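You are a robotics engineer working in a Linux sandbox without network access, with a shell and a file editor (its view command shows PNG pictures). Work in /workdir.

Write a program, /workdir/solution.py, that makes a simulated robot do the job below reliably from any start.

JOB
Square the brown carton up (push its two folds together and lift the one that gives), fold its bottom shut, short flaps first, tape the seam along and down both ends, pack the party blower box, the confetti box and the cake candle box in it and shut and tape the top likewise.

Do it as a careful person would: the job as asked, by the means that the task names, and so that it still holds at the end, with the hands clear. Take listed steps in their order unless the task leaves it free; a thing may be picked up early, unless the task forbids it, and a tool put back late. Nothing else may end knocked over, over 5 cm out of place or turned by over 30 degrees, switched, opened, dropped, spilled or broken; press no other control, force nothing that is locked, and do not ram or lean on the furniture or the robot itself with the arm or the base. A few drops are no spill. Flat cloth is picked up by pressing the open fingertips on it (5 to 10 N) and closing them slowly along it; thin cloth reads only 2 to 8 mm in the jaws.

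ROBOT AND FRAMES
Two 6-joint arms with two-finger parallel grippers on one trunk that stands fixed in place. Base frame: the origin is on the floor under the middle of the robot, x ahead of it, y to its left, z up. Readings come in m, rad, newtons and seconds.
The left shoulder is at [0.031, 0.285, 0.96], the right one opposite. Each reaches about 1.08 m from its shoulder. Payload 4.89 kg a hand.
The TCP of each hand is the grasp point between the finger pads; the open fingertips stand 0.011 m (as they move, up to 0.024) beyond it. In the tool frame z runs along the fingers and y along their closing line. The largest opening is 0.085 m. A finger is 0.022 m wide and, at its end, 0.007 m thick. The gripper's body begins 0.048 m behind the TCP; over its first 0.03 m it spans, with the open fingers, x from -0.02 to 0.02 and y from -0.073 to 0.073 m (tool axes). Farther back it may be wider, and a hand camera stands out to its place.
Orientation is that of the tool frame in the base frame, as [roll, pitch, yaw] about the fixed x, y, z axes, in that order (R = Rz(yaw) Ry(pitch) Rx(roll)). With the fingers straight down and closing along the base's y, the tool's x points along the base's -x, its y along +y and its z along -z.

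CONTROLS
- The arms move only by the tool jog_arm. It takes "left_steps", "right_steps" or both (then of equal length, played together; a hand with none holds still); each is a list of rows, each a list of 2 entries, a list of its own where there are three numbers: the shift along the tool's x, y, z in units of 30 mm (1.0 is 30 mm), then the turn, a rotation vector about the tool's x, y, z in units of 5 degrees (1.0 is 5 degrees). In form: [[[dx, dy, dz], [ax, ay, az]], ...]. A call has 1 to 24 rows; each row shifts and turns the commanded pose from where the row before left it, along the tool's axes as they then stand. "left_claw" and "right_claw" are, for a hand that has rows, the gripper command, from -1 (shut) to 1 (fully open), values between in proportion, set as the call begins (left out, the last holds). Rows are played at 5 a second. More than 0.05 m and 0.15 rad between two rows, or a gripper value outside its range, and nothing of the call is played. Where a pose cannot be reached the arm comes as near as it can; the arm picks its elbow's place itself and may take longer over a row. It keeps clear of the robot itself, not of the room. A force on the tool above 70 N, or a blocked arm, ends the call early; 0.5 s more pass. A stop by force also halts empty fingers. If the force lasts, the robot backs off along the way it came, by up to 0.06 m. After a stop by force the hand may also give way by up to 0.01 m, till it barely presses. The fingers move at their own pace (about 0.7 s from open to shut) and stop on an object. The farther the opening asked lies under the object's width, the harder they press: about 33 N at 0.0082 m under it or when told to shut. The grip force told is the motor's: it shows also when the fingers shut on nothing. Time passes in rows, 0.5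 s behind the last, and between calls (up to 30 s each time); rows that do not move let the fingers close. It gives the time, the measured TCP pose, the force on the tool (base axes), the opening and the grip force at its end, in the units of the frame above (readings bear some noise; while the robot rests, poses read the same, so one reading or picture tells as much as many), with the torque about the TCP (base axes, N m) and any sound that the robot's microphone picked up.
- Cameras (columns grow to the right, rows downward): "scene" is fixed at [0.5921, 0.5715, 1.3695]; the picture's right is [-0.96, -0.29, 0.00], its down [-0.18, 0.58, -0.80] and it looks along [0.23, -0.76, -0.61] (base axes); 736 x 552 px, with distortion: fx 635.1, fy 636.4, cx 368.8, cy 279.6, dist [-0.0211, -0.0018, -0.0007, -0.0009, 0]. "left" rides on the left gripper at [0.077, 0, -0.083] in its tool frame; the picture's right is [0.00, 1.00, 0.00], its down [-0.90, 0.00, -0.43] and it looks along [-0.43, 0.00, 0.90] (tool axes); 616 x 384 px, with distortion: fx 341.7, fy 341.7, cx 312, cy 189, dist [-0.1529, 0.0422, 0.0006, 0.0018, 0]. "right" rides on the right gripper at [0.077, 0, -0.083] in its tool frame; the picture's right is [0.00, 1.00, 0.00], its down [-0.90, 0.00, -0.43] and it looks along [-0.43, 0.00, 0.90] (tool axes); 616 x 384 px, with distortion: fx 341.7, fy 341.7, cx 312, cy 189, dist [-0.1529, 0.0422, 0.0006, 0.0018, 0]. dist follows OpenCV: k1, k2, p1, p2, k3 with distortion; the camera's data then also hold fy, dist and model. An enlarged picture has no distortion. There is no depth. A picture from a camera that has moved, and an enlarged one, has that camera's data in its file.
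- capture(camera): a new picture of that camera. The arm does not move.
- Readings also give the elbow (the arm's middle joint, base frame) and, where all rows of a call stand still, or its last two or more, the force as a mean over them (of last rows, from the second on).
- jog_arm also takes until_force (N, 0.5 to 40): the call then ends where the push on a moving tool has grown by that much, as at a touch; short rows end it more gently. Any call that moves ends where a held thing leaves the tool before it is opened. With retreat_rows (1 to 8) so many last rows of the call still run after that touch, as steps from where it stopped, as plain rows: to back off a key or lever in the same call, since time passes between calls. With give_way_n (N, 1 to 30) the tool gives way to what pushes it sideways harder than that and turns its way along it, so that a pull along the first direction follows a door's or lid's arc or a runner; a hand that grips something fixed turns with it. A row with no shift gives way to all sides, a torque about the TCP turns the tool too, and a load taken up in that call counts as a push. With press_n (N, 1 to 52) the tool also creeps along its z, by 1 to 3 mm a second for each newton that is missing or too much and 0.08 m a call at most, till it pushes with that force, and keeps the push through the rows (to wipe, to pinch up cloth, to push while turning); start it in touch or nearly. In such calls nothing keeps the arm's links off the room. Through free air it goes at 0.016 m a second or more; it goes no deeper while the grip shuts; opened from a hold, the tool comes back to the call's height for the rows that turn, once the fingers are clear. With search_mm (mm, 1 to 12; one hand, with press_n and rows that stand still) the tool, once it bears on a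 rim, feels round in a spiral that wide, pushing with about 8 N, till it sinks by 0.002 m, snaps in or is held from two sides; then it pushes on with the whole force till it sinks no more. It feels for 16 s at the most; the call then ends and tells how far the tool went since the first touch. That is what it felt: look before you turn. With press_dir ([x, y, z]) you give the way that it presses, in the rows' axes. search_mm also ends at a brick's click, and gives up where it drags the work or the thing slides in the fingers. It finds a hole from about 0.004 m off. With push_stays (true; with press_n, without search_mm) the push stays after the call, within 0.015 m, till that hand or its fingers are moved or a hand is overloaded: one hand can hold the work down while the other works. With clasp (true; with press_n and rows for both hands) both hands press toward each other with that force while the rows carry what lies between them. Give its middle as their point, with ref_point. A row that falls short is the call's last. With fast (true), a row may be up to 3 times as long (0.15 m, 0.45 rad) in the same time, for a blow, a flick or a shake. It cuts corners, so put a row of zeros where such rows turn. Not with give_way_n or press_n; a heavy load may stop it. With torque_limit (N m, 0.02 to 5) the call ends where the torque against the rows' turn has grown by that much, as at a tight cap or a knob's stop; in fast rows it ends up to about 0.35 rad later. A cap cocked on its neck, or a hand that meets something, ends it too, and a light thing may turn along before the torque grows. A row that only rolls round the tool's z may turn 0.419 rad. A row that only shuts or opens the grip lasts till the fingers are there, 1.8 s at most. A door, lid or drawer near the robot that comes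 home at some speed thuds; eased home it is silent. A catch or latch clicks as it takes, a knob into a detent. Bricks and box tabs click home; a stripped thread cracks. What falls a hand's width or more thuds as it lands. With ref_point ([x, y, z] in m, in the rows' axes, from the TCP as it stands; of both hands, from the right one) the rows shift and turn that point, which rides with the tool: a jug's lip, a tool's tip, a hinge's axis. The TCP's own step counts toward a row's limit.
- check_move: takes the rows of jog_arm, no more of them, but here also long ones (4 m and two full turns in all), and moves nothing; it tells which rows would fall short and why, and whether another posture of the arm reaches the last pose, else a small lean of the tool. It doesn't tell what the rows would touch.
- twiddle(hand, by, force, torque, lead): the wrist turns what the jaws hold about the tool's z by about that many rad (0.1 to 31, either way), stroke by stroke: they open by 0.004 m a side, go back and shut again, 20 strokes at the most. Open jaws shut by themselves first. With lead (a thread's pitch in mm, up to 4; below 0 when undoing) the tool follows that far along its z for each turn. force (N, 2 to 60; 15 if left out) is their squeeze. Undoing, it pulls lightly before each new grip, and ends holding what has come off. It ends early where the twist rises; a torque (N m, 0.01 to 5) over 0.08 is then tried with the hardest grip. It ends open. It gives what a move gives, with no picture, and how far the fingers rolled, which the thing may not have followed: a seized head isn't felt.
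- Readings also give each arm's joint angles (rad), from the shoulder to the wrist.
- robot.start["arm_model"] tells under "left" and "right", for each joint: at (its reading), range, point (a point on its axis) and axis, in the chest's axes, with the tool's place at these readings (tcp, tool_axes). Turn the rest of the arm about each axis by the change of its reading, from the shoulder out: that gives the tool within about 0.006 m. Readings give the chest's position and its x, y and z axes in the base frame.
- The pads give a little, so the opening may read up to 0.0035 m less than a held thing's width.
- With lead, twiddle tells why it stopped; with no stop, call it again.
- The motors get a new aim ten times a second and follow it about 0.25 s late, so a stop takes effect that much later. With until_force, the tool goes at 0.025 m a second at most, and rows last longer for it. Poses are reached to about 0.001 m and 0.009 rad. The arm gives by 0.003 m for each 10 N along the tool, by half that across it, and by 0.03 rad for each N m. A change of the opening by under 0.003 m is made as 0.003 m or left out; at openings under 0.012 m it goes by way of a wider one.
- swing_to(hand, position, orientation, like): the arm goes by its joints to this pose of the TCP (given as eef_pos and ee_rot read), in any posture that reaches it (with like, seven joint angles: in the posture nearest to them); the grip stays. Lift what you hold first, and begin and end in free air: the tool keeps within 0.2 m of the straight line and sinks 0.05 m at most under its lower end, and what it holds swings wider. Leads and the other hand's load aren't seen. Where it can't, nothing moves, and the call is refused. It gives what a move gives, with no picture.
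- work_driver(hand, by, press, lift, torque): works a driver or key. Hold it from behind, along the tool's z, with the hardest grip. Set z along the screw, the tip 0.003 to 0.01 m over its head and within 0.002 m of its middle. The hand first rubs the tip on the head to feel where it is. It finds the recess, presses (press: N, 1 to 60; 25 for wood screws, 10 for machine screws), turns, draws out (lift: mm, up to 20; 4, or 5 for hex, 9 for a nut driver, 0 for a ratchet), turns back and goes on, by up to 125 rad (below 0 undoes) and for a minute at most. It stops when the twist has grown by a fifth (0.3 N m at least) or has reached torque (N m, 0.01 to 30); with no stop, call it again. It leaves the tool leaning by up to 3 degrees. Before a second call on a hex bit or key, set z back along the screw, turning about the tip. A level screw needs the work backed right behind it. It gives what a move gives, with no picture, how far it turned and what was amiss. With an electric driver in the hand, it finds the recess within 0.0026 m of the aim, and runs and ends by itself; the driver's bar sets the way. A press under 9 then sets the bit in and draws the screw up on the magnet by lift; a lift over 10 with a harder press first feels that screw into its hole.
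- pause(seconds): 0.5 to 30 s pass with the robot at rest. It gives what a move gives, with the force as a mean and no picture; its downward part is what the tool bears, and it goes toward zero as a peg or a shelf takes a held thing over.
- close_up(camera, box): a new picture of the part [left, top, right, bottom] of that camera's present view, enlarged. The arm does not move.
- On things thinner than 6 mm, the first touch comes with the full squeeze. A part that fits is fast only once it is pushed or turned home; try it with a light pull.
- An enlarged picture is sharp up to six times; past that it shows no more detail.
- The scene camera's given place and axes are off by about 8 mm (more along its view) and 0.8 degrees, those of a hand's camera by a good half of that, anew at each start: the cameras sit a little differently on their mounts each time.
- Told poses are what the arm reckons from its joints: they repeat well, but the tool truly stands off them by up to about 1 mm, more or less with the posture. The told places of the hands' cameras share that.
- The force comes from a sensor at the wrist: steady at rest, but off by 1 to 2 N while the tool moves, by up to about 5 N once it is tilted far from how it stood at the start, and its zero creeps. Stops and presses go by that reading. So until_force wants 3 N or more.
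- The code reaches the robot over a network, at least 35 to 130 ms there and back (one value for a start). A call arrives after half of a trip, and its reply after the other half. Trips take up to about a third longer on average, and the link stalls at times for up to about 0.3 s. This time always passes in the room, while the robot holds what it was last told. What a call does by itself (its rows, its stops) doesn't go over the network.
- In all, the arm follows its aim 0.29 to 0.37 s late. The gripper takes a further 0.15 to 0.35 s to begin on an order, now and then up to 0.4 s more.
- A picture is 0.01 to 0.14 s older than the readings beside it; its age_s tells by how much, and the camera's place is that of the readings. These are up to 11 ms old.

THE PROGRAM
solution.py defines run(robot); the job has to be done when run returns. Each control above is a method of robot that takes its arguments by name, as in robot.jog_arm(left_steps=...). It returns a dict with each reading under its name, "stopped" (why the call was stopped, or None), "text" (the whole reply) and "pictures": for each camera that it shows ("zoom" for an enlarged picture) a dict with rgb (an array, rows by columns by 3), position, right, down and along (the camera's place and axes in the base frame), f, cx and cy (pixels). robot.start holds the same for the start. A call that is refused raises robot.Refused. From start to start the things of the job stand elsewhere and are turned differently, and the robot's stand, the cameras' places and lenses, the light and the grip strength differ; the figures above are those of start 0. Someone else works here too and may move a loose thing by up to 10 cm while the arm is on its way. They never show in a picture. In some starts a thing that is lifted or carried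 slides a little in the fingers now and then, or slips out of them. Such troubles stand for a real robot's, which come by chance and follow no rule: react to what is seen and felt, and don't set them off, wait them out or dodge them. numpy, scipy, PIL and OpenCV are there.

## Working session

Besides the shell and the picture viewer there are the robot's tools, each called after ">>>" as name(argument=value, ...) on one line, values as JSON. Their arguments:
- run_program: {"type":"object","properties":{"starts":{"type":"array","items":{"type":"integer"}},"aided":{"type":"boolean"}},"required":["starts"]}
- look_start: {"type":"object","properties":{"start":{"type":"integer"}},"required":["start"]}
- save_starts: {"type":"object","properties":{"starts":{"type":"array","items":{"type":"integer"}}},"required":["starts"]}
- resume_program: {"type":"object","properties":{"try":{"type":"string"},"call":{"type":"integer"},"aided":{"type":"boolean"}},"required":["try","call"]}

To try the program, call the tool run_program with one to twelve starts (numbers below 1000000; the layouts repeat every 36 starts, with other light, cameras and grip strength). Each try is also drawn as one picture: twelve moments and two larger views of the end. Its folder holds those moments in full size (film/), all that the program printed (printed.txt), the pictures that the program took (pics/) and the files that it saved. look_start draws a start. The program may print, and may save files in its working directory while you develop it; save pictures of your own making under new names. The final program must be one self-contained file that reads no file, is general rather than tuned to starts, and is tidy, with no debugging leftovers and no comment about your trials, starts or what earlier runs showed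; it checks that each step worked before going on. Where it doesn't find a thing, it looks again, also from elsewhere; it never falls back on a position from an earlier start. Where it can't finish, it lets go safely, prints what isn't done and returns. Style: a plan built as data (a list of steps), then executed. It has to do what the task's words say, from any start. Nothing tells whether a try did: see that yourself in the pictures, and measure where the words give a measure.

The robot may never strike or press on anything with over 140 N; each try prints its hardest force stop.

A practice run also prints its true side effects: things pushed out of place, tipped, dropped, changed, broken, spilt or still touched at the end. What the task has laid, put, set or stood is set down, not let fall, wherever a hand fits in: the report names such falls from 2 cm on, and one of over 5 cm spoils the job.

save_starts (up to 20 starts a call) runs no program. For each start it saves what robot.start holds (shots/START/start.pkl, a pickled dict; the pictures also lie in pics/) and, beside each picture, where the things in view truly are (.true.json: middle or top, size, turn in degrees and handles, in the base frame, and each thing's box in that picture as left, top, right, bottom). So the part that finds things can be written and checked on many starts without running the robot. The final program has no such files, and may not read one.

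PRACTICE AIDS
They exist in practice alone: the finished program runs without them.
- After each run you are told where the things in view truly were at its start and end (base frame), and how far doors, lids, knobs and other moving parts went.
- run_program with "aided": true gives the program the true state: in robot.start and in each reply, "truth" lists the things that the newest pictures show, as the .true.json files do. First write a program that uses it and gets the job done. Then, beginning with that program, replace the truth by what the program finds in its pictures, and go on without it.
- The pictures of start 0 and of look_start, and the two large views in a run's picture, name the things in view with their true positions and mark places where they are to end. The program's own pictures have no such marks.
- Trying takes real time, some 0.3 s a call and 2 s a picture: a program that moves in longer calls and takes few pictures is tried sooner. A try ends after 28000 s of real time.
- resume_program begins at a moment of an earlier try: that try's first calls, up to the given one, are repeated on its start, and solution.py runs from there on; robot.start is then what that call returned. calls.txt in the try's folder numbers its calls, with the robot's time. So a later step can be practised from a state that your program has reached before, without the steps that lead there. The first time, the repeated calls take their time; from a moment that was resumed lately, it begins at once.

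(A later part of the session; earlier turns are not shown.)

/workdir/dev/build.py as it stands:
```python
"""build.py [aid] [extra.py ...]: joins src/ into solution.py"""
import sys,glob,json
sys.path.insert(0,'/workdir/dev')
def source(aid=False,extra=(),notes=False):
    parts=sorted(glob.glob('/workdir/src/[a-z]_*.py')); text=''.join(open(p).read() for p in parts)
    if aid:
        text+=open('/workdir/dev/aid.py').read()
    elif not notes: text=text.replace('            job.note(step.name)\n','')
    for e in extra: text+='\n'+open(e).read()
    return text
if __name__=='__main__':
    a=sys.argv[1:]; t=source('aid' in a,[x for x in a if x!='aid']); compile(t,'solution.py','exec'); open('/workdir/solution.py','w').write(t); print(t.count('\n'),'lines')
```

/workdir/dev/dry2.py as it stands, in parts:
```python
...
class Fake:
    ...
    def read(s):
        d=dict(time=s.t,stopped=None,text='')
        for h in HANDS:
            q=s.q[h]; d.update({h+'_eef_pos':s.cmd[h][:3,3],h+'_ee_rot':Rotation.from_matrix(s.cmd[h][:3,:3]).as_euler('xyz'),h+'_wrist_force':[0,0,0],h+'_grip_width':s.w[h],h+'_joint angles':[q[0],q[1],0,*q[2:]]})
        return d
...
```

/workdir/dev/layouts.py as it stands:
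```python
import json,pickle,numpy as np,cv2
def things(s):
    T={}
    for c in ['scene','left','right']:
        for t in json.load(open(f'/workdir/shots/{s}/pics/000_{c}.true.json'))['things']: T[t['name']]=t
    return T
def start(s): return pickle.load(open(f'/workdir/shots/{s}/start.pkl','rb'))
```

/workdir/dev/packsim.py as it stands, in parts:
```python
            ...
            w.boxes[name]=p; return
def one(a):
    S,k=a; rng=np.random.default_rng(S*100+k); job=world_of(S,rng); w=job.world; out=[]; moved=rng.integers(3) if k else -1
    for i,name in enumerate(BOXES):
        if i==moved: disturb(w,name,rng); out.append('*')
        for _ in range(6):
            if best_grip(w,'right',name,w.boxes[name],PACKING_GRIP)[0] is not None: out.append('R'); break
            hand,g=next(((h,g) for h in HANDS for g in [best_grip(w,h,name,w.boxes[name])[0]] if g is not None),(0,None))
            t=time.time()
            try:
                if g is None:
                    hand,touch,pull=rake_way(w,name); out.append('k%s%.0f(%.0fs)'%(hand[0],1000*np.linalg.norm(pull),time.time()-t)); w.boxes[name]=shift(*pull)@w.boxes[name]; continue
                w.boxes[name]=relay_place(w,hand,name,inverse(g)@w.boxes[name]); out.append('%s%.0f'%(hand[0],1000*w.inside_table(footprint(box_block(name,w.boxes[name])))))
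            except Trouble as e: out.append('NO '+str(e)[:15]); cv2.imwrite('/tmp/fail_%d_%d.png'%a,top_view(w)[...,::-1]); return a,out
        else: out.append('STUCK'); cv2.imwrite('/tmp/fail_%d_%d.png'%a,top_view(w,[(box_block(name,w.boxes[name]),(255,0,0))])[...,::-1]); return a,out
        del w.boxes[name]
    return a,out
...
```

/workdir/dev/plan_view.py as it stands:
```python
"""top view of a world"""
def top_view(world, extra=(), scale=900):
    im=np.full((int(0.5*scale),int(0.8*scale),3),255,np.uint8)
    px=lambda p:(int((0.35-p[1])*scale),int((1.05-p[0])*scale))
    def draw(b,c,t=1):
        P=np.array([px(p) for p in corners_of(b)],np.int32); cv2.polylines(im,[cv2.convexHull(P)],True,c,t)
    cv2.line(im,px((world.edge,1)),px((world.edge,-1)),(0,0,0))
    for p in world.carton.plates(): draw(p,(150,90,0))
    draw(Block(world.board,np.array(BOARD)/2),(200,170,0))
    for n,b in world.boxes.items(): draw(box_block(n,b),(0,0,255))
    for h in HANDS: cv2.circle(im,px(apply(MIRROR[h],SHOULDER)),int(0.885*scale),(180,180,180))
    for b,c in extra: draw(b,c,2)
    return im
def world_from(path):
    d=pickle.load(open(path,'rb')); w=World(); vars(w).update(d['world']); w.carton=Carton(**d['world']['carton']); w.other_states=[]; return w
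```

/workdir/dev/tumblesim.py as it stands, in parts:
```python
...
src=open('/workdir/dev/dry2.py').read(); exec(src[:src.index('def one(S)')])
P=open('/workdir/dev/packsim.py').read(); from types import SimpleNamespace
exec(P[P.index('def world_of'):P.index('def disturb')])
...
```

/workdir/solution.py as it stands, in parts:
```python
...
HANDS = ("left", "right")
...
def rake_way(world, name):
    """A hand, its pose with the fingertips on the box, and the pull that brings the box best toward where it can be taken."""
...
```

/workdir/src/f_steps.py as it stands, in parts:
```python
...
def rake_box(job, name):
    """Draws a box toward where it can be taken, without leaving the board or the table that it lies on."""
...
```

```bash
cd /workdir; export OMP_NUM_THREADS=1 OPENBLAS_NUM_THREADS=1; cat dev/data.py; cat dev/dry2.py; cat dev/aid.py; cat dev/x_gundrop.py
```

```text
"""loading of saved looks"""
import sys,glob,pickle,os,json,time
sys.path.insert(0,'/workdir/dev')
from build import source
exec(compile(source(),'solution','exec'))
A=open('/workdir/dev/aid.py').read(); exec(A[A.index('def true_carton'):A.index('RESUME = None')])
np.set_printoptions(precision=3,suppress=True,linewidth=200)
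def looks(run,kind=None):
    for f in sorted(glob.glob(run+'/look*.pkl')):
        d=pickle.load(open(f,'rb'))
        if kind and d['kind'] not in kind: continue
        d['pics']=[dict(p,rgb=cv2.imdecode(p['rgb'],1)) for p in d['pics']]; d['file']=f[len('/workdir/runs/'):]; d['run']=run
        for k in('state','guess'):
            if isinstance(d.get(k),dict): d[k]=Carton(**d[k])
        yield d
RUNS=sorted(glob.glob('/workdir/runs/050_*')+['/workdir/runs/049_start15','/workdir/runs/049_start9','/workdir/runs/044_start4','/workdir/runs/044_start34','/workdir/runs/044_start29','/workdir/runs/044_start7'])
def save(path,ims,cols,w=400):
    ims=[cv2.resize(i,(w,int(w*i.shape[0]/i.shape[1])),interpolation=cv2.INTER_AREA) for i in ims]; ims+=[ims[0]*0]*(-len(ims)%cols)
    cv2.imwrite(path,np.vstack([np.hstack(ims[i:i+cols]) for i in range(0,len(ims),cols)])[...,::-1])
SW={}
def views_of(d,hand=None): return [View(p,SW.setdefault((d['run'],p['camera']),[])).remounted(d['mounts'][p['camera']][0]) for p in d['pics'] if hand in(None,p['camera'])]
def drawn(v,solids,base=None,c=(0,255,255)):
    im=np.uint8(np.clip(v.rgb if base is None else base,0,255)).copy()
    for s in solids: cv2.polylines(im,[cv2.convexHull(np.int32(np.clip(v.pixels(s),-3000,3000)*8))],True,c,1,cv2.LINE_AA,3)
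    return im
def look_n(run,n):
    d=pickle.load(open('/workdir/runs/%s/look%02d.pkl'%(run,n),'rb')); d['pics']=[dict(p,rgb=cv2.imdecode(p['rgb'],1)) for p in d['pics']]; d['run']=run; return d

exec(A[A.index('def perr'):A.index('def plain')])
"""dry2.py [starts]: runs the plan on a kinematic stand-in and reports clearances per step"""
import sys,json,pickle,os,time
sys.path.insert(0,'/workdir/dev')
from build import source
from layouts import things,start
exec(compile(source(notes=True),'solution','exec'))
A=open('/workdir/dev/aid.py').read(); exec(A[A.index('def show'):A.index('RESUME = None')])
EDGE=json.load(open('/workdir/dev/edges.json'))
MORE=json.load(open('/workdir/dev/more.json')) if os.path.exists('/workdir/dev/more.json') else {}
class Fake:
    class Refused(Exception): pass
    def __init__(s,S):
        st=start(S); s.cmd={h:pose_of(st[h+'_eef_pos'],Rotation.from_euler('xyz',st[h+'_ee_rot']).as_matrix()) for h in HANDS}
        s.q={h:joints_for(h,s.cmd[h]) for h in HANDS}; s.w=dict(left=.085,right=.085); s.t=0; s.calls=0; s.pics=0; s.worst={}; s.tag=''; s.start=s.read()
    def read(s):
        d=dict(time=s.t,stopped=None,text='')
        for h in HANDS:
            q=s.q[h]; d.update({h+'_eef_pos':s.cmd[h][:3,3],h+'_ee_rot':Rotation.from_matrix(s.cmd[h][:3,:3]).as_euler('xyz'),h+'_wrist_force':[0,0,0],h+'_grip_width':s.w[h],h+'_joint angles':[q[0],q[1],0,*q[2:]]})
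        return d
    def note(s,k,v):
        w=s.worst.setdefault(s.tag,{}); w[k]=min(w.get(k,9),v)
    def check(s,moved):
        X={}; W=s.job.world
        for h in HANDS:
            if h in moved:
                q=joints_for(h,s.cmd[h]); H=h[0]
                if q is None: s.note(H+'ik',-1); s.worst[s.tag][H+'ik@']=-s.calls; continue
                s.note(H+'jump',0.6-np.abs(q-s.q[h]).max()); s.q[h]=q; s.note(H+'elb',q[2])
        for h in HANDS:
            C=np.vstack([gripper_balls(s.w[h]),s.job.arms.load[h]]); X[h]=B=arm_balls(h,s.q[h],C); H=h[0]
            if h not in moved: continue
            n=len(B)-len(s.job.arms.load[h]); fingers=np.zeros(len(B),bool); fingers[n-9:n-6]=fingers[n-3:]=True
            O=W.obstacles(); D=lambda b,m=slice(None):(distance_to(b,B[m,:3])-B[m,3]).min()
            s.note(H+'tab',D(O[1],~fingers)); s.note(H+'far',D(O[0])); s.note(H+'stand',D(O[2],slice(7,None)))
            for b in W.furniture[2:]: s.note(H+'room',D(b))
            s.note(H+'own',gap_of_balls(B[:17],B[26:]))
            for b in W.left_things(): s.note(H+'things',D(b,~fingers if 'pack' in s.tag else slice(None)))
            for b in W.right_things(): s.note(H+'gun',D(b,~fingers if 'tape' in s.tag else slice(None)))
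        s.note('arms',gap_of_balls(X['left'],X['right']))
    def jog_arm(s,**k):
        rows={h:k[h+'_steps'] for h in HANDS if k.get(h+'_steps')}; s.calls+=1
        for h in rows:
            if k.get(h+'_claw') is not None: s.w[h]=0.0425*(k[h+'_claw']+1)
            if k.get(h+'_claw')==-1 and not np.abs(rows[h]).max()>1e-6: s.w[h]=0.023 if 'tape' in s.tag else 0.0035
            if 0.04<s.w[h]<0.049 and k.get(h+'_claw') is not None and 'pack' in s.tag: s.w[h]+=0.002
        N=len(next(iter(rows.values())))
        for i in range(N):
            for h in rows:
                d,r=rows[h][i]; assert np.linalg.norm(d)*.03<=.05 and np.radians(np.linalg.norm(r)*5)<=.15
                s.cmd[h]=s.cmd[h]@shift(*np.array(d)*.03)@turn(*np.array(r)*5)
            s.t+=.2
            if i%2==0 or i==N-1: s.check(rows)
        s.t+=.7
        return s.read()
    def check_move(s,**k): s.checks=getattr(s,'checks',0)+1; return dict(text='')
    def capture(s,camera): s.pics+=1; return dict(pictures={camera:{}})
    LIM=dict(room=0.03,ik=0,jump=-0.5,elb=0.35,tab=0.008,stand=0.03,own=0.01,arms=0.025)
    def report(s):
        return ['%s: %s'%(t,', '.join(b)) for t,w in s.worst.items() for _ in [w.pop('arms') if 'tape' in t and w['arms']>0 else 0] for b in [['%s %.3f'%(k,v) for k,v in w.items() if v<s.LIM.get(k if k=='arms' else k[1:],0.006)]] if b]
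def dry_push(s,newtons,within,give=0.0004,zero=None,**ways):
    s.follow(**{h:shift(*w*within*0.5)@s.aimed[h] for h,w in ways.items()})
Arms.push=dry_push
def layout(S):
    T=things(S); T.update(MORE.get(str(S),{})); return T
class V:
    def remounted(s,e): return s
def box_slide(*a): return 0
def tape_gaps(*a): return []
class Job(Job):
    def __init__(s,robot): super().__init__(robot); robot.job=s
    def note(s,text): s.robot.tag=text
    def view(s,hand): s.robot.pics+=1; return V()
    def find_things(s,left,right):
        w=s.world; T=layout(s.robot.S); b=T['party blower box']
        if w.carton: return
        c=T.get('brown carton',dict(centre=[.85,-.2],yaw=-90)); f=flat_pose(*c['centre'][:2],c['yaw']+90)@shift(y=-SHORT/2)
        w.carton=Carton(f[0,3],f[1,3],heading_of(f)); w.edge=EDGE[str(s.robot.S)]
        w.gun=true_gun(T.get('red tape gun',dict(centre=[w.edge+.21,f[1,3]-.33],yaw=0)))
        w.board=true_pose(T.get('order board',dict(centre=[*b['centre'][:2],.745],yaw=b['yaw']+2))); w.boxes={n:true_pose(T[n]) for n in BOXES}; w.left_end=corners_of(Block(w.board,np.array(BOARD)/2))[:,1].max()-0.005
    def note_carton(s,views,states,starts=()): s.world.other_states=[]; return True
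    def see_gun(s): s.look("right", apply(s.world.gun, (-0.185, 0.04, 0)), 180, 76, 0.38)
    def see_box(s,hand,name): s.view(hand)
    def study_box(s,name):
        for hand, azimuth in (("right", -165), ("right", -95), ("left", 95), ("left", 165)): s.arms.retire(other_than(hand)); s.look(hand, s.world.boxes[name][:3,3], azimuth, 58, 0.36)
    def gauge_gun(s): s.view('right')
    def grip_on_gun(s,m): s.view('right'); return GUN_GRIP
_rake=rake
def rake(job,name,*a):
    n=Arms.nudge; w=job.world
    def nudge(s,step=0.03,**k):
        n(s,step,**k)
        if step==0.008:
            p=shift(*next(iter(k.values())))
            if 'gun' in name: w.gun=p@w.gun
            else: w.boxes[name]=p@w.boxes[name]
    Arms.nudge=nudge
    try: _rake(job,name,*a)
    finally: Arms.nudge=n
def one(S):
    r=Fake(S); r.S=S; t=time.time(); out=[]
    globals()['print']=lambda *a:'is packed' in a[0] or out.append(' '.join(map(str,a))[:110])
    run(r); c=r.job.world.carton
    return '%2d t=%.0f chk %d calls %d pics %d cpu %.0f C(%.2f %.2f) '%(S,r.t,getattr(r,'checks',0),r.calls,r.pics,time.time()-t,c.x,c.y)+' | '.join(r.report()+out)
if __name__=='__main__':
    from multiprocessing import Pool
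    for a in sys.argv[1:]:
        if '=' in a: exec(a)
    import builtins
    with Pool(2) as P:
        for l in P.imap(one,[int(a) for a in sys.argv[1:] if '=' not in a] or range(36)): builtins.print(l,flush=True)


# ================================================================ dev only: logging against the truth
import builtins, pickle, time, sys, traceback
np.set_printoptions(precision=1, suppress=True, linewidth=200)
_log = open('log.txt', 'w')
def print(*a):
    _log.write(' '.join(str(x) for x in a) + '\n'); _log.flush()
    if sys.exc_info()[0] not in (None, Trouble): _log.write('!! BUG ' + traceback.format_exc()[-700:]); builtins.print('!! BUG')
    if str(a[0]).startswith(('Setb', 'Not', 'While', 'The')): builtins.print(*a)

def true_carton(T, guess):
    """Carton state from the truth's walls and hinges."""
    end = 'top' if guess.sealed else 'bottom'
    names = ('back', 'left', 'front', 'right') if guess.sealed else ('front', 'left', 'back', 'right')
    corner = guess.corner
    for w in ('left', 'right', 'back'):
        t = T.get('brown carton %s wall' % w)
        if t:
            corner = 180 - t['now'] if (w == 'back') != guess.sealed else t['now']; break
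    flaps = tuple(T.get('brown carton %s %s flap' % (n, end), {}).get('now', g) for n, g in zip(names, guess.flaps))
    c = replace(guess, corner=corner, flaps=flaps)
    mids = [(-c.half_depth, c.skew), (0, LONG / 2), (c.half_depth, -c.skew), (0, -LONG / 2)]
    A, B = [], []
    for k, n in enumerate(names):
        t = T.get('brown carton' if n == 'front' else 'brown carton %s wall' % n)
        if t: A.append((*mids[k], 0)); B.append(t['centre'])
        for e in ('top', 'bottom'):
            t = T.get('brown carton %s %s flap' % (n, e))
            if t: A.append((*mids[k], (0.051 - 0.004 * (k % 2)) * (1 if e == end else -1))); B.append(t['pivot'])
    if len(A) < 3: return None
    r = least_squares(lambda p: (apply(replace(c, x=p[0], y=p[1], heading=p[2]).body, A) - B).ravel(), [c.x, c.y, c.heading])
    e = r.fun.reshape(-1, 3)
    if np.abs(e).max() > 0.005: print('  !! truth residual max', np.abs(e).max(0), 'mean', e.mean(0), 'tilt', T.get('brown carton', {}).get('tilt'))
    return replace(c, x=r.x[0], y=r.x[1], heading=r.x[2])

def show(c): return '(%.4f %.4f) h%.1f c%.0f f%s' % (c.x, c.y, c.heading, c.corner, ' '.join('%.0f' % f for f in c.flaps))
def true_gun(t): return flat_pose(*t['centre'][:2], t['yaw'], TABLE + GUN_HEIGHT) @ shift(0.1415, -0.05)
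def true_pose(t): return flat_pose(*t['centre'][:2], t['yaw'], t['centre'][2])

RESUME = None
class Counted:
    def __init__(s, robot):
        s.robot = robot; s.Refused = robot.Refused; s.start = robot.start; s.calls = 0; s.pics = []; s.T = {}
        if RESUME: s.calls = RESUME['calls']; s.start = dict(s.pause(seconds=0.5), pictures={})
    def __getattr__(s, name):
        def call(**k):
            s.calls += 1
            r = getattr(s.robot, name)(**k)
            if name == 'jog_arm' and (r['stopped'] and 'as much as' not in r['stopped'] and '(left hand): the held' not in r['stopped'] or 'short' in r['text']): print('   !! call', s.calls, r['stopped'], '|', *[l for l in r['text'].split('\n') if 'short' in l][:1])
            if name == 'check_move' and 'short' in r['text']: print('   check', s.calls, r['text'][:100])
            if name == 'capture':
                s.T.update({t['name']: t for t in r.get('truth', [])}); p = r['pictures'][k['camera']]
                s.pics.append(dict(p, camera=k['camera'], rgb=cv2.imencode('.png', p['rgb'])[1]))
            return r
        return call
def perr(a, t, per=180):
    if t is None: return 'no truth'
    d = inverse(true_gun(t) if 'gun' in t['name'] else true_pose(t)) @ a
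    return np.r_[1000 * d[:3, 3], wrap(heading_of(d), per)], 'tilt %s up %.1f' % (t['tilt'], a[2, 2]) if t['tilt'] or a[2, 2] < 0.9 else ''
def plain(v): return vars(v) if isinstance(v, Carton) else [plain(x) for x in v] if isinstance(v, list) else v
def logged(kind):
    def deco(f):
        def g(s, *a, **k):
            R = s.robot; R.pics = []; R.T = {}; before = {n: plain(copy(v)) for n, v in vars(s.world).items()}; mounts = {h: tuple(m) for h, m in s.mounts.items()}
            try: return f(s, *a, **k)
            finally:
                s.n += 1
                pickle.dump(dict(kind=kind, step=s.step, args=[plain(x) for x in a], pics=R.pics, truth=dict(R.T), before=before, mounts=mounts, gauge=s.gauge, after={n: plain(v) for n, v in vars(s.world).items()}, arms={k: v for k, v in s.arms.reading.items() if k.startswith(HANDS)}), open('look%02d.pkl' % s.n, 'wb'))
        return g
    return deco
class Job(Job):
    def __init__(s, robot):
        super().__init__(Counted(robot)); s.n = 0; s.step = ''
        if RESUME:
            import base64
            d = pickle.loads(base64.b64decode(RESUME['state'])); w = d['world']; w['carton'] = Carton(**w['carton']); w['other_states'] = [Carton(**c) for c in w.get('other_states', [])]
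            vars(s.world).update(w); s.n = d['job']['n']; s.mounts = {h: Mount(*m) for h, m in d['job'].get('mounts', s.mounts).items()}
            s.world.packed = d['job'].get('packed', s.world.packed); del PLAN[:[p.name for p in PLAN].index(RESUME['step'])]; s.skip = RESUME.get('skip', True)
    def note(s, text):
        s.step = text
        pickle.dump(dict(calls=s.robot.calls, step=text, world={n: plain(v) for n, v in vars(s.world).items()}, job=dict(n=s.n, mounts={h: tuple(m) for h, m in s.mounts.items()})), open('state%03d.pkl' % s.robot.calls, 'wb'))
        print('#', text, 't=%.0f call %d' % (s.arms.reading['time'], s.robot.calls))
    def note_carton(s, views, states, starts=()):
        global _shares; _shares = []
        ok = super().note_carton(views, states, starts); c = s.world.carton; t = c and true_carton(s.robot.T, c)
        print('  carton', c and show(c), 'L' * bool(c and c.lying), 'shares', ' '.join('%.2f' % x for x in _shares), 'moved', c and np.round(1000 * apply(inverse(states[0].frame), c.frame[:3, 3])[:2]), *(['err', np.r_[1000 * apply(inverse(t.frame), c.frame[:3, 3])[:2], c.heading - t.heading, c.corner - t.corner, np.subtract(c.flaps, t.flaps)].round()] if t else []))
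        return ok
    @logged('survey')
    def survey(s):
        if getattr(s, 'skip', False): s.skip = False; return
        super().survey(); w = s.world; T = s.robot.T
        print('  survey edge %.3f' % w.edge, 'gun', *perr(w.gun, T.get('red tape gun'), 360), *[x for n, b in w.boxes.items() for x in (n[:5], *perr(b, T.get(n)))])
    @logged('carton')
    def see_carton(s, *a, **k): return super().see_carton(*a, **k)
    @logged('gun')
    def see_gun(s): super().see_gun(); print('  gun', *perr(s.world.gun, s.robot.T.get('red tape gun'), 360), 'match %.2f' % _fit.match)
    @logged('box')
    def see_box(s, hand, name):
        super().see_box(hand, name); b = inverse(s.world.carton.frame) @ s.world.boxes[name]
        print('  box', hand, name, *perr(s.world.boxes[name], s.robot.T.get(name)), 'match %.2f' % _fit.match, *(['in carton', np.r_[1000 * b[:2, 3], wrap(heading_of(b), 180)]] if s.world.in_carton(s.world.boxes[name]) else []))
    def study_box(s, name):
        R = s.robot; k = len(R.pics); super().study_box(name); b = s.world.boxes[name]; t = R.T.get(name); f, _, _, h = as_it_lies(name, b)
        print('  study', name, 'views', len(R.pics) - k, 'at', np.round(1000 * b[:3, 3]), 'h %.0f tilt %.0f' % (1000 * h, np.degrees(np.arccos(min(1, f[2, 2])))), *(['err', np.round(1000 * (b[:3, 3] - t['centre'])), 'yaw %.0f' % wrap(heading_of(f) - t['yaw'], 180), 'true tilt', t['tilt']] if t else []), 'in carton' * s.world.in_carton(b))
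    @logged('gauge')
    def gauge_gun(s): super().gauge_gun(); print('  gauge front %.1f' % (1000 * (s.gauge[-1] - HANDLE_FRONT)))
    @logged('held')
    def grip_on_gun(s, m): return super().grip_on_gun(m)
def spy(name, after):
    f = globals()[name]
    def g(*a, **k): r = f(*a, **k); after(r, *a); return r
    globals()[name] = g
_shares = []
spy('find_carton', lambda r, *a: _shares.append(r[2]))
spy('find_resting', lambda r, v, name, *a: (globals().update(_fit=r), r.match < 0.3 and print('   low match', name, '%.2f' % r.match)))
spy('box_slide', lambda r, *a: print('   slide %.1f' % (1000 * r)))
spy('tape_gaps', lambda r, *a: r and print('   gaps', r))
spy('slid_gun', lambda r, *a: print('   gun slid', 1000 * (GUN_GRIP @ r[0])[:3, 3], '%.1f deg miss %.2f' % (turn_between(np.eye(4), GUN_GRIP @ r[0])[1], 1000 * r[1])))
_take = Arms.take
def _t(s, hand, *a):
    _take(s, hand, *a); print('   take', a[-1], s.opening(hand), s.reading[hand + '_gripper_force'], s.force(hand))
Arms.take = _t

# dev only: lets the gun go in mid-carry, to practise the recoveries
import random
_travel, _rng, _left = Arms.travel, [], {'tape the bottom': 2, 'put the tape gun back after the bottom': 1}
del PLAN[[p.name for p in PLAN].index("check the bottom's tape") + 1:]
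def _tr(s, hand, goal, grip=None):
    what, step = s.holding.get(hand, ('',))[0], JOB[0].step
    if not _rng: _rng.append(random.Random(int(1e6 * abs(s.robot.start['left_eef_pos'][0] + s.robot.start['right_eef_pos'][1])) + SEED))
    r = _rng[0]; callers = [f.name for f in traceback.extract_stack()]
    if 'gun' in what and _left.get(step) and 'fetch_gun' not in callers and 'let_go' not in callers:
        _left[step] -= 1; poses = [arm_at(hand, a)[0] for a in s.way_to(hand, goal)]
        share = r.uniform(0.0, 0.7) if step.startswith('tape') else r.uniform(0.4, 1.0)
        s.follow(step=0.045, swing=8.3, **{hand: poses[:1 + int(share * (len(poses) - 1))]}); w = s.opening(hand); more = r.choice((0.005, 0.012))
        for to in (w + more, w + 0.015, 0):
            s.reading = s.robot.jog_arm(**{hand + '_steps': [[[0, 0, 0], [0, 0, 0]]] * 4, hand + '_claw': to / 0.0425 - 1})
        s.forget_aims(); s.note_empty(hand)
        raise Trouble('INJECTED drop at %.2f, %s' % (share, np.round(1000 * s.pose(hand)[:3, 3])))
    return _travel(s, hand, goal, grip)
Arms.travel = _tr
SEED = 3
```

```bash
cd /workdir; export OMP_NUM_THREADS=1 OPENBLAS_NUM_THREADS=1
python3 - <<'E'
p='dev/packsim.py'; s=open(p).read()
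s=s.replace("hand,touch,pull=rake_way(w,name); out.append","hand,pull=rake_choice(job,name); out.append")
s=s.replace("def one(a):","""class Picked(Exception): pass
class NoArms:
    def __getattr__(s,n):
        def f(*a,**k):
            if n=='nudge': raise Picked(*[(h,v) for h,v in k.items() if h in HANDS][0])
        return f
def rake_choice(job,name):
    job.arms=NoArms()
    try: rake_box(job,name)
    except Picked as p: return p.args
def one(a):""")
open(p,'w').write(s)
E
python3 dev/build.py; python3 -c "import ast;ast.parse(open('solution.py').read())"; (time python3 dev/packsim.py 3) 2>&1 | tail -42
```

```text
1943 lines
0 R R R || 
1 l70 R l70 R R || 
2 R R l70 R || 
3 l70 R R l70 R || 
4 l70 R l70 R R || 
5 l70 R l70 R l70 R || 
6 R R R || 
7 R R R || 
8 l70 R l70 R R || 
9 R R R || 
10 R R R || 
11 R R R || 
12 l70 R R l70 R || 
13 l70 R R l70 R || 
14 R R R || 
15 l70 R kl90(0s) l70 R R || l70 R kl90(0s) l70 R * l70 R
16 R l70 R R || 
17 l70 R l70 R l70 R || 
18 R R R || 
19 l70 R l70 R R || 
20 R R R || 
21 R R R || 
22 R R l70 R || 
23 l70 R R l70 R || 
24 l70 R l70 R R || 
25 R R R || 
26 R l70 R R || 
27 R R l70 R || 
28 R l70 R R || 
29 R kl90(0s) R R || R kl90(0s) R * R | R * kl90(0s) R R
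30 l70 R l70 R R || 
31 R R R || 
32 R R R || 
33 l70 R l70 R l70 R || 
34 l70 R l70 R R || 
35 R R R || 

real	0m49.263s
user	1m37.204s
sys	0m0.073s
```

```bash
cd /workdir; export OMP_NUM_THREADS=1 OPENBLAS_NUM_THREADS=1; cat dev/gunsim.py; (time python3 dev/dry2.py) 2>&1 | cut -c1-220 | tail -42
```

```text
"""gunsim.py: random fallen guns, righted on the kinematic stand-in"""
import sys; sys.argv,args=sys.argv[:1],sys.argv[1:]
src=open('/workdir/dev/dry2.py').read(); exec(src[:src.index("if __name__")])
import builtins
def settle(g):
    m=g@shift(*GUN_MIDDLE)
    if g[2,2]>0.7: return flat_pose(*place_of(m))@GUN_RESTS[0]
    return flat_pose(*place_of(m))@GUN_RESTS[2]
def case(k):
    R=np.random.default_rng(k); S=k%36; r=Fake(S); r.S=S; j=Job(r); j.find_things(0,0); w=j.world; r.tag='tape'
    w.carton=replace(w.carton,corner=90.,lying=False,flaps=(45.,90.,45.,90.),sealed=True); w.carton=w.carton.at(work_place(j)); w.gun_home=working_grip(j)@inverse(GUN_GRIP)
    while True:
        rest=R.integers(4); w.gun=flat_pose(R.uniform(w.edge+0.05,1.04),R.uniform(-0.72,-0.3),R.uniform(-180,180))@GUN_RESTS[rest]
        if min(gap_between(b,w.carton.block) for b in gun_blocks(flat_pose(*place_of(w.gun@shift(*GUN_MIDDLE)))@GUN_RESTS[0]))>0: break
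    first=np.round(place_of(w.gun@shift(*GUN_MIDDLE)),2); n=[0]
    def survey(): n[0]+=1; w.gun=settle(w.gun); j.arms.retire(*HANDS)
    j.survey=survey; j.arms.take=lambda h,*a:(r.w.update({h:0.022}),j.arms.holding.update({h:('gun',0)})); t=time.time()
    try: j.arms.retire(*HANDS); ready_gun(j); put_gun_back(j); out='ok'
    except Trouble as e: out=str(e)
    bad=[x for x in r.report() if 'tab' in x or 'room -' in x or 'ik' in x or 'own' in x or 'jump' in x]
    return out,'%d rest %d %s fetches %d cpu %.0f %s %s'%(k,rest,first,n[0],time.time()-t,out,bad) if out!='ok' or bad or time.time()-t>15 else ''
if __name__=='__main__':
    from multiprocessing import Pool
    with Pool(2) as P: Rs=P.map(case,range(int(args[0])))
    builtins.print('\n'.join([r[1] for r in Rs if r[1]][:30])); builtins.print(Counter(r[0] for r in Rs))
 0 t=778 chk 8 calls 267 pics 68 cpu 4 C(0.72 -0.20) 
 1 t=847 chk 6 calls 298 pics 72 cpu 6 C(0.70 -0.20) 
 2 t=817 chk 8 calls 283 pics 70 cpu 5 C(0.72 -0.20) 
 3 t=846 chk 8 calls 297 pics 72 cpu 6 C(0.70 -0.20) 
 4 t=841 chk 6 calls 297 pics 72 cpu 6 C(0.70 -0.20) 
 5 t=893 chk 6 calls 316 pics 74 cpu 7 C(0.78 -0.20) 
 6 t=775 chk 10 calls 266 pics 68 cpu 5 C(0.70 -0.20) pack the party blower box: relb 0.346
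 7 t=774 chk 10 calls 267 pics 68 cpu 5 C(0.70 -0.25) stand it up, bottom on top: rstand 0.026
 8 t=865 chk 8 calls 302 pics 72 cpu 6 C(0.78 -0.23) check the top's tape: relb 0.280
 9 t=778 chk 8 calls 266 pics 68 cpu 5 C(0.70 -0.25) 
10 t=801 chk 8 calls 272 pics 68 cpu 5 C(0.70 -0.20) 
11 t=801 chk 8 calls 272 pics 68 cpu 5 C(0.70 -0.20) 
12 t=836 chk 6 calls 297 pics 72 cpu 6 C(0.70 -0.20) 
13 t=848 chk 6 calls 298 pics 72 cpu 7 C(0.70 -0.20) 
14 t=772 chk 8 calls 266 pics 68 cpu 5 C(0.70 -0.20) 
15 t=935 chk 6 calls 330 pics 81 cpu 7 C(0.78 -0.20) pack the confetti box: relb 0.283 | pack the cake candle box: relb 0.286
16 t=810 chk 6 calls 282 pics 70 cpu 5 C(0.70 -0.20) 
17 t=890 chk 6 calls 313 pics 74 cpu 9 C(0.70 -0.20) 
18 t=785 chk 8 calls 270 pics 68 cpu 5 C(0.72 -0.20) 
19 t=850 chk 6 calls 299 pics 72 cpu 7 C(0.70 -0.20) 
20 t=774 chk 8 calls 268 pics 68 cpu 4 C(0.70 -0.20) 
21 t=781 chk 8 calls 267 pics 68 cpu 5 C(0.70 -0.20) 
22 t=813 chk 8 calls 282 pics 70 cpu 6 C(0.72 -0.20) pack the cake candle box: relb 0.310
23 t=854 chk 8 calls 297 pics 72 cpu 6 C(0.72 -0.20) 
24 t=861 chk 8 calls 298 pics 72 cpu 6 C(0.70 -0.20) 
25 t=774 chk 9 calls 266 pics 68 cpu 5 C(0.70 -0.22) 
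26 t=813 chk 8 calls 284 pics 70 cpu 5 C(0.70 -0.20) 
27 t=835 chk 6 calls 286 pics 70 cpu 5 C(0.70 -0.20) 
28 t=811 chk 8 calls 281 pics 70 cpu 5 C(0.70 -0.20) 
29 t=848 chk 8 calls 291 pics 75 cpu 5 C(0.78 -0.20) pack the confetti box: relb 0.260
30 t=856 chk 6 calls 301 pics 72 cpu 6 C(0.72 -0.20) 
31 t=775 chk 9 calls 266 pics 68 cpu 4 C(0.70 -0.23) 
32 t=781 chk 9 calls 266 pics 68 cpu 5 C(0.70 -0.23) 
33 t=877 chk 6 calls 311 pics 74 cpu 9 C(0.72 -0.20) pack the party blower box: relb 0.340 | pack the cake candle box: relb 0.243
34 t=839 chk 6 calls 298 pics 72 cpu 5 C(0.72 -0.20) square the carton up: rgun 0.000
35 t=779 chk 9 calls 268 pics 68 cpu 5 C(0.70 -0.24) stand it up, bottom on top: rstand 0.028

real	1m42.839s
user	3m17.213s
sys	0m2.009s
```

```bash
cd /workdir; export OMP_NUM_THREADS=1 OPENBLAS_NUM_THREADS=1; (time python3 dev/gunsim.py 160) 2>&1 | cut -c1-220 | tail -36; grep -v "^    ~" runs/069_start1056/log.txt | tail -60 | cut -c1-200
```

```text
37 rest 0 [ 0.9  -0.69 73.01] fetches 1 cpu 2 ok ['tape: rfar -0.009, rroom -0.020, rgun -0.003']
98 rest 1 [  0.98  -0.69 -75.19] fetches 2 cpu 1 ok ['tape: relb 0.306, rfar -0.036, rroom -0.016']
Counter({'ok': 160})

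real	0m39.668s
user	1m17.502s
sys	0m0.685s
   low match confetti box 0.00
   low match confetti box 0.00
Setback while trying to tape the bottom: the gun is not to be seen.
  carton (0.6784 -0.1727) h48.5 c89 f53 93 53 93  shares 0.82 moved [-0. -1.] err [ 0. -0. -0.  1. -0.  3. -0.  0.]
   low match gun 0.21
   low match gun 0.00
  survey edge 0.578 gun [-2.5 -5.2  0.  -2.4]  party [ 2.6 -1.   0.5 -0.5]  confe [2.9 0.4 0.  0.8]  cake  [ 2.6 -2.1  0.  -0.9] 
# tape the bottom t=566 call 233
  gun [-0.4  1.1  0.   1. ]  match 0.84
Setback while trying to tape the bottom: the tape gun is out of reach.
  carton (0.6780 -0.1722) h48.6 c88 f53 93 54 93  shares 0.77 moved [0. 1.] err [ 0.  0. -0.  1. -0.  3.  0.  0.]
   low match gun 0.29
   low match gun 0.24
   low match gun 0.00
   low match confetti box 0.00
   low match confetti box 0.00
  carton (0.6781 -0.1722) h48.6 c88 f53 90 53 93  shares 0.78 moved [ 0. -0.] err [ 0.  0. -0.  1.  0.  0.  0.  0.]
   low match gun 0.00
   low match confetti box 0.00
   low match confetti box 0.00
Setback while trying to tape the bottom: the gun is not to be seen.
  carton (0.6784 -0.1725) h48.5 c89 f54 87 53 93  shares 0.82 moved [ 0. -0.] err [ 0. -0. -0.  1.  0. -2. -0.  0.]
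   low match gun 0.23
   low match gun 0.00
  survey edge 0.578 gun [-2.8 -5.   0.  -2. ]  party [ 2.6 -1.6  0.5 -0.9]  confe [ 2.9 -0.4  0.  -1.1]  cake  [ 2.2 -2.7  0.   0.2] 
# tape the bottom t=707 call 288
  gun [-1.   0.4  0.   1. ]  match 0.84
Setback while trying to tape the bottom: the tape gun is out of reach.
  carton (0.6779 -0.1720) h48.6 c88 f54 90 54 95  shares 0.79 moved [0. 1.] err [ 1.  1. -0.  1.  0.  1.  0.  2.]
   low match gun 0.29
   low match gun 0.25
   low match gun 0.29
   low match gun 0.00
   low match confetti box 0.00
  carton (0.6780 -0.1721) h48.6 c88 f54 92 54 95  shares 0.78 moved [-0. -0.] err [ 0.  0. -0.  1.  1.  2.  0.  3.]
   low match gun 0.29
   low match gun 0.00
   low match confetti box 0.00
Setback while trying to tape the bottom: the gun is not to be seen.
  carton (0.6786 -0.1725) h48.5 c89 f53 91 53 90  shares 0.80 moved [ 0. -1.] err [ 1. -0. -0.  1. -0.  2. -0. -2.]
   low match gun 0.22
   low match gun 0.00
  survey edge 0.578 gun [-2.6 -5.1  0.  -2.4]  party [ 2.6 -1.1  0.5  0.2]  confe [ 2.5 -0.8  0.   0.8]  cake  [ 2.5 -3.   0.  -0.1] 
# tape the bottom t=846 call 343
  gun [-0.9 -0.3  0.   0.6]  match 0.84
Setback while trying to tape the bottom: the tape gun is out of reach.
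  carton (0.6781 -0.1720) h48.6 c88 f53 87 54 92  shares 0.77 moved [0. 1.] err [ 1.  0. -0.  1.  0. -2.  0. -0.]
   low match gun 0.29
   low match gun 0.26
   low match gun 0.29
   low match gun 0.00
   low match confetti box 0.00
   low match confetti box 0.00
  carton (0.6782 -0.1722) h48.6 c88 f54 90 53 95  shares 0.77 moved [-0. -0.] err [ 1.  0. -0.  1.  0.  0.  0.  3.]
   low match gun 0.29
   low match gun 0.00
   low match confetti box 0.00
   low match confetti box 0.00
Setback while trying to tape the bottom: the gun is not to be seen.
Not done: tape the bottom; put the tape gun back after the bottom; check the bottom's tape.
```

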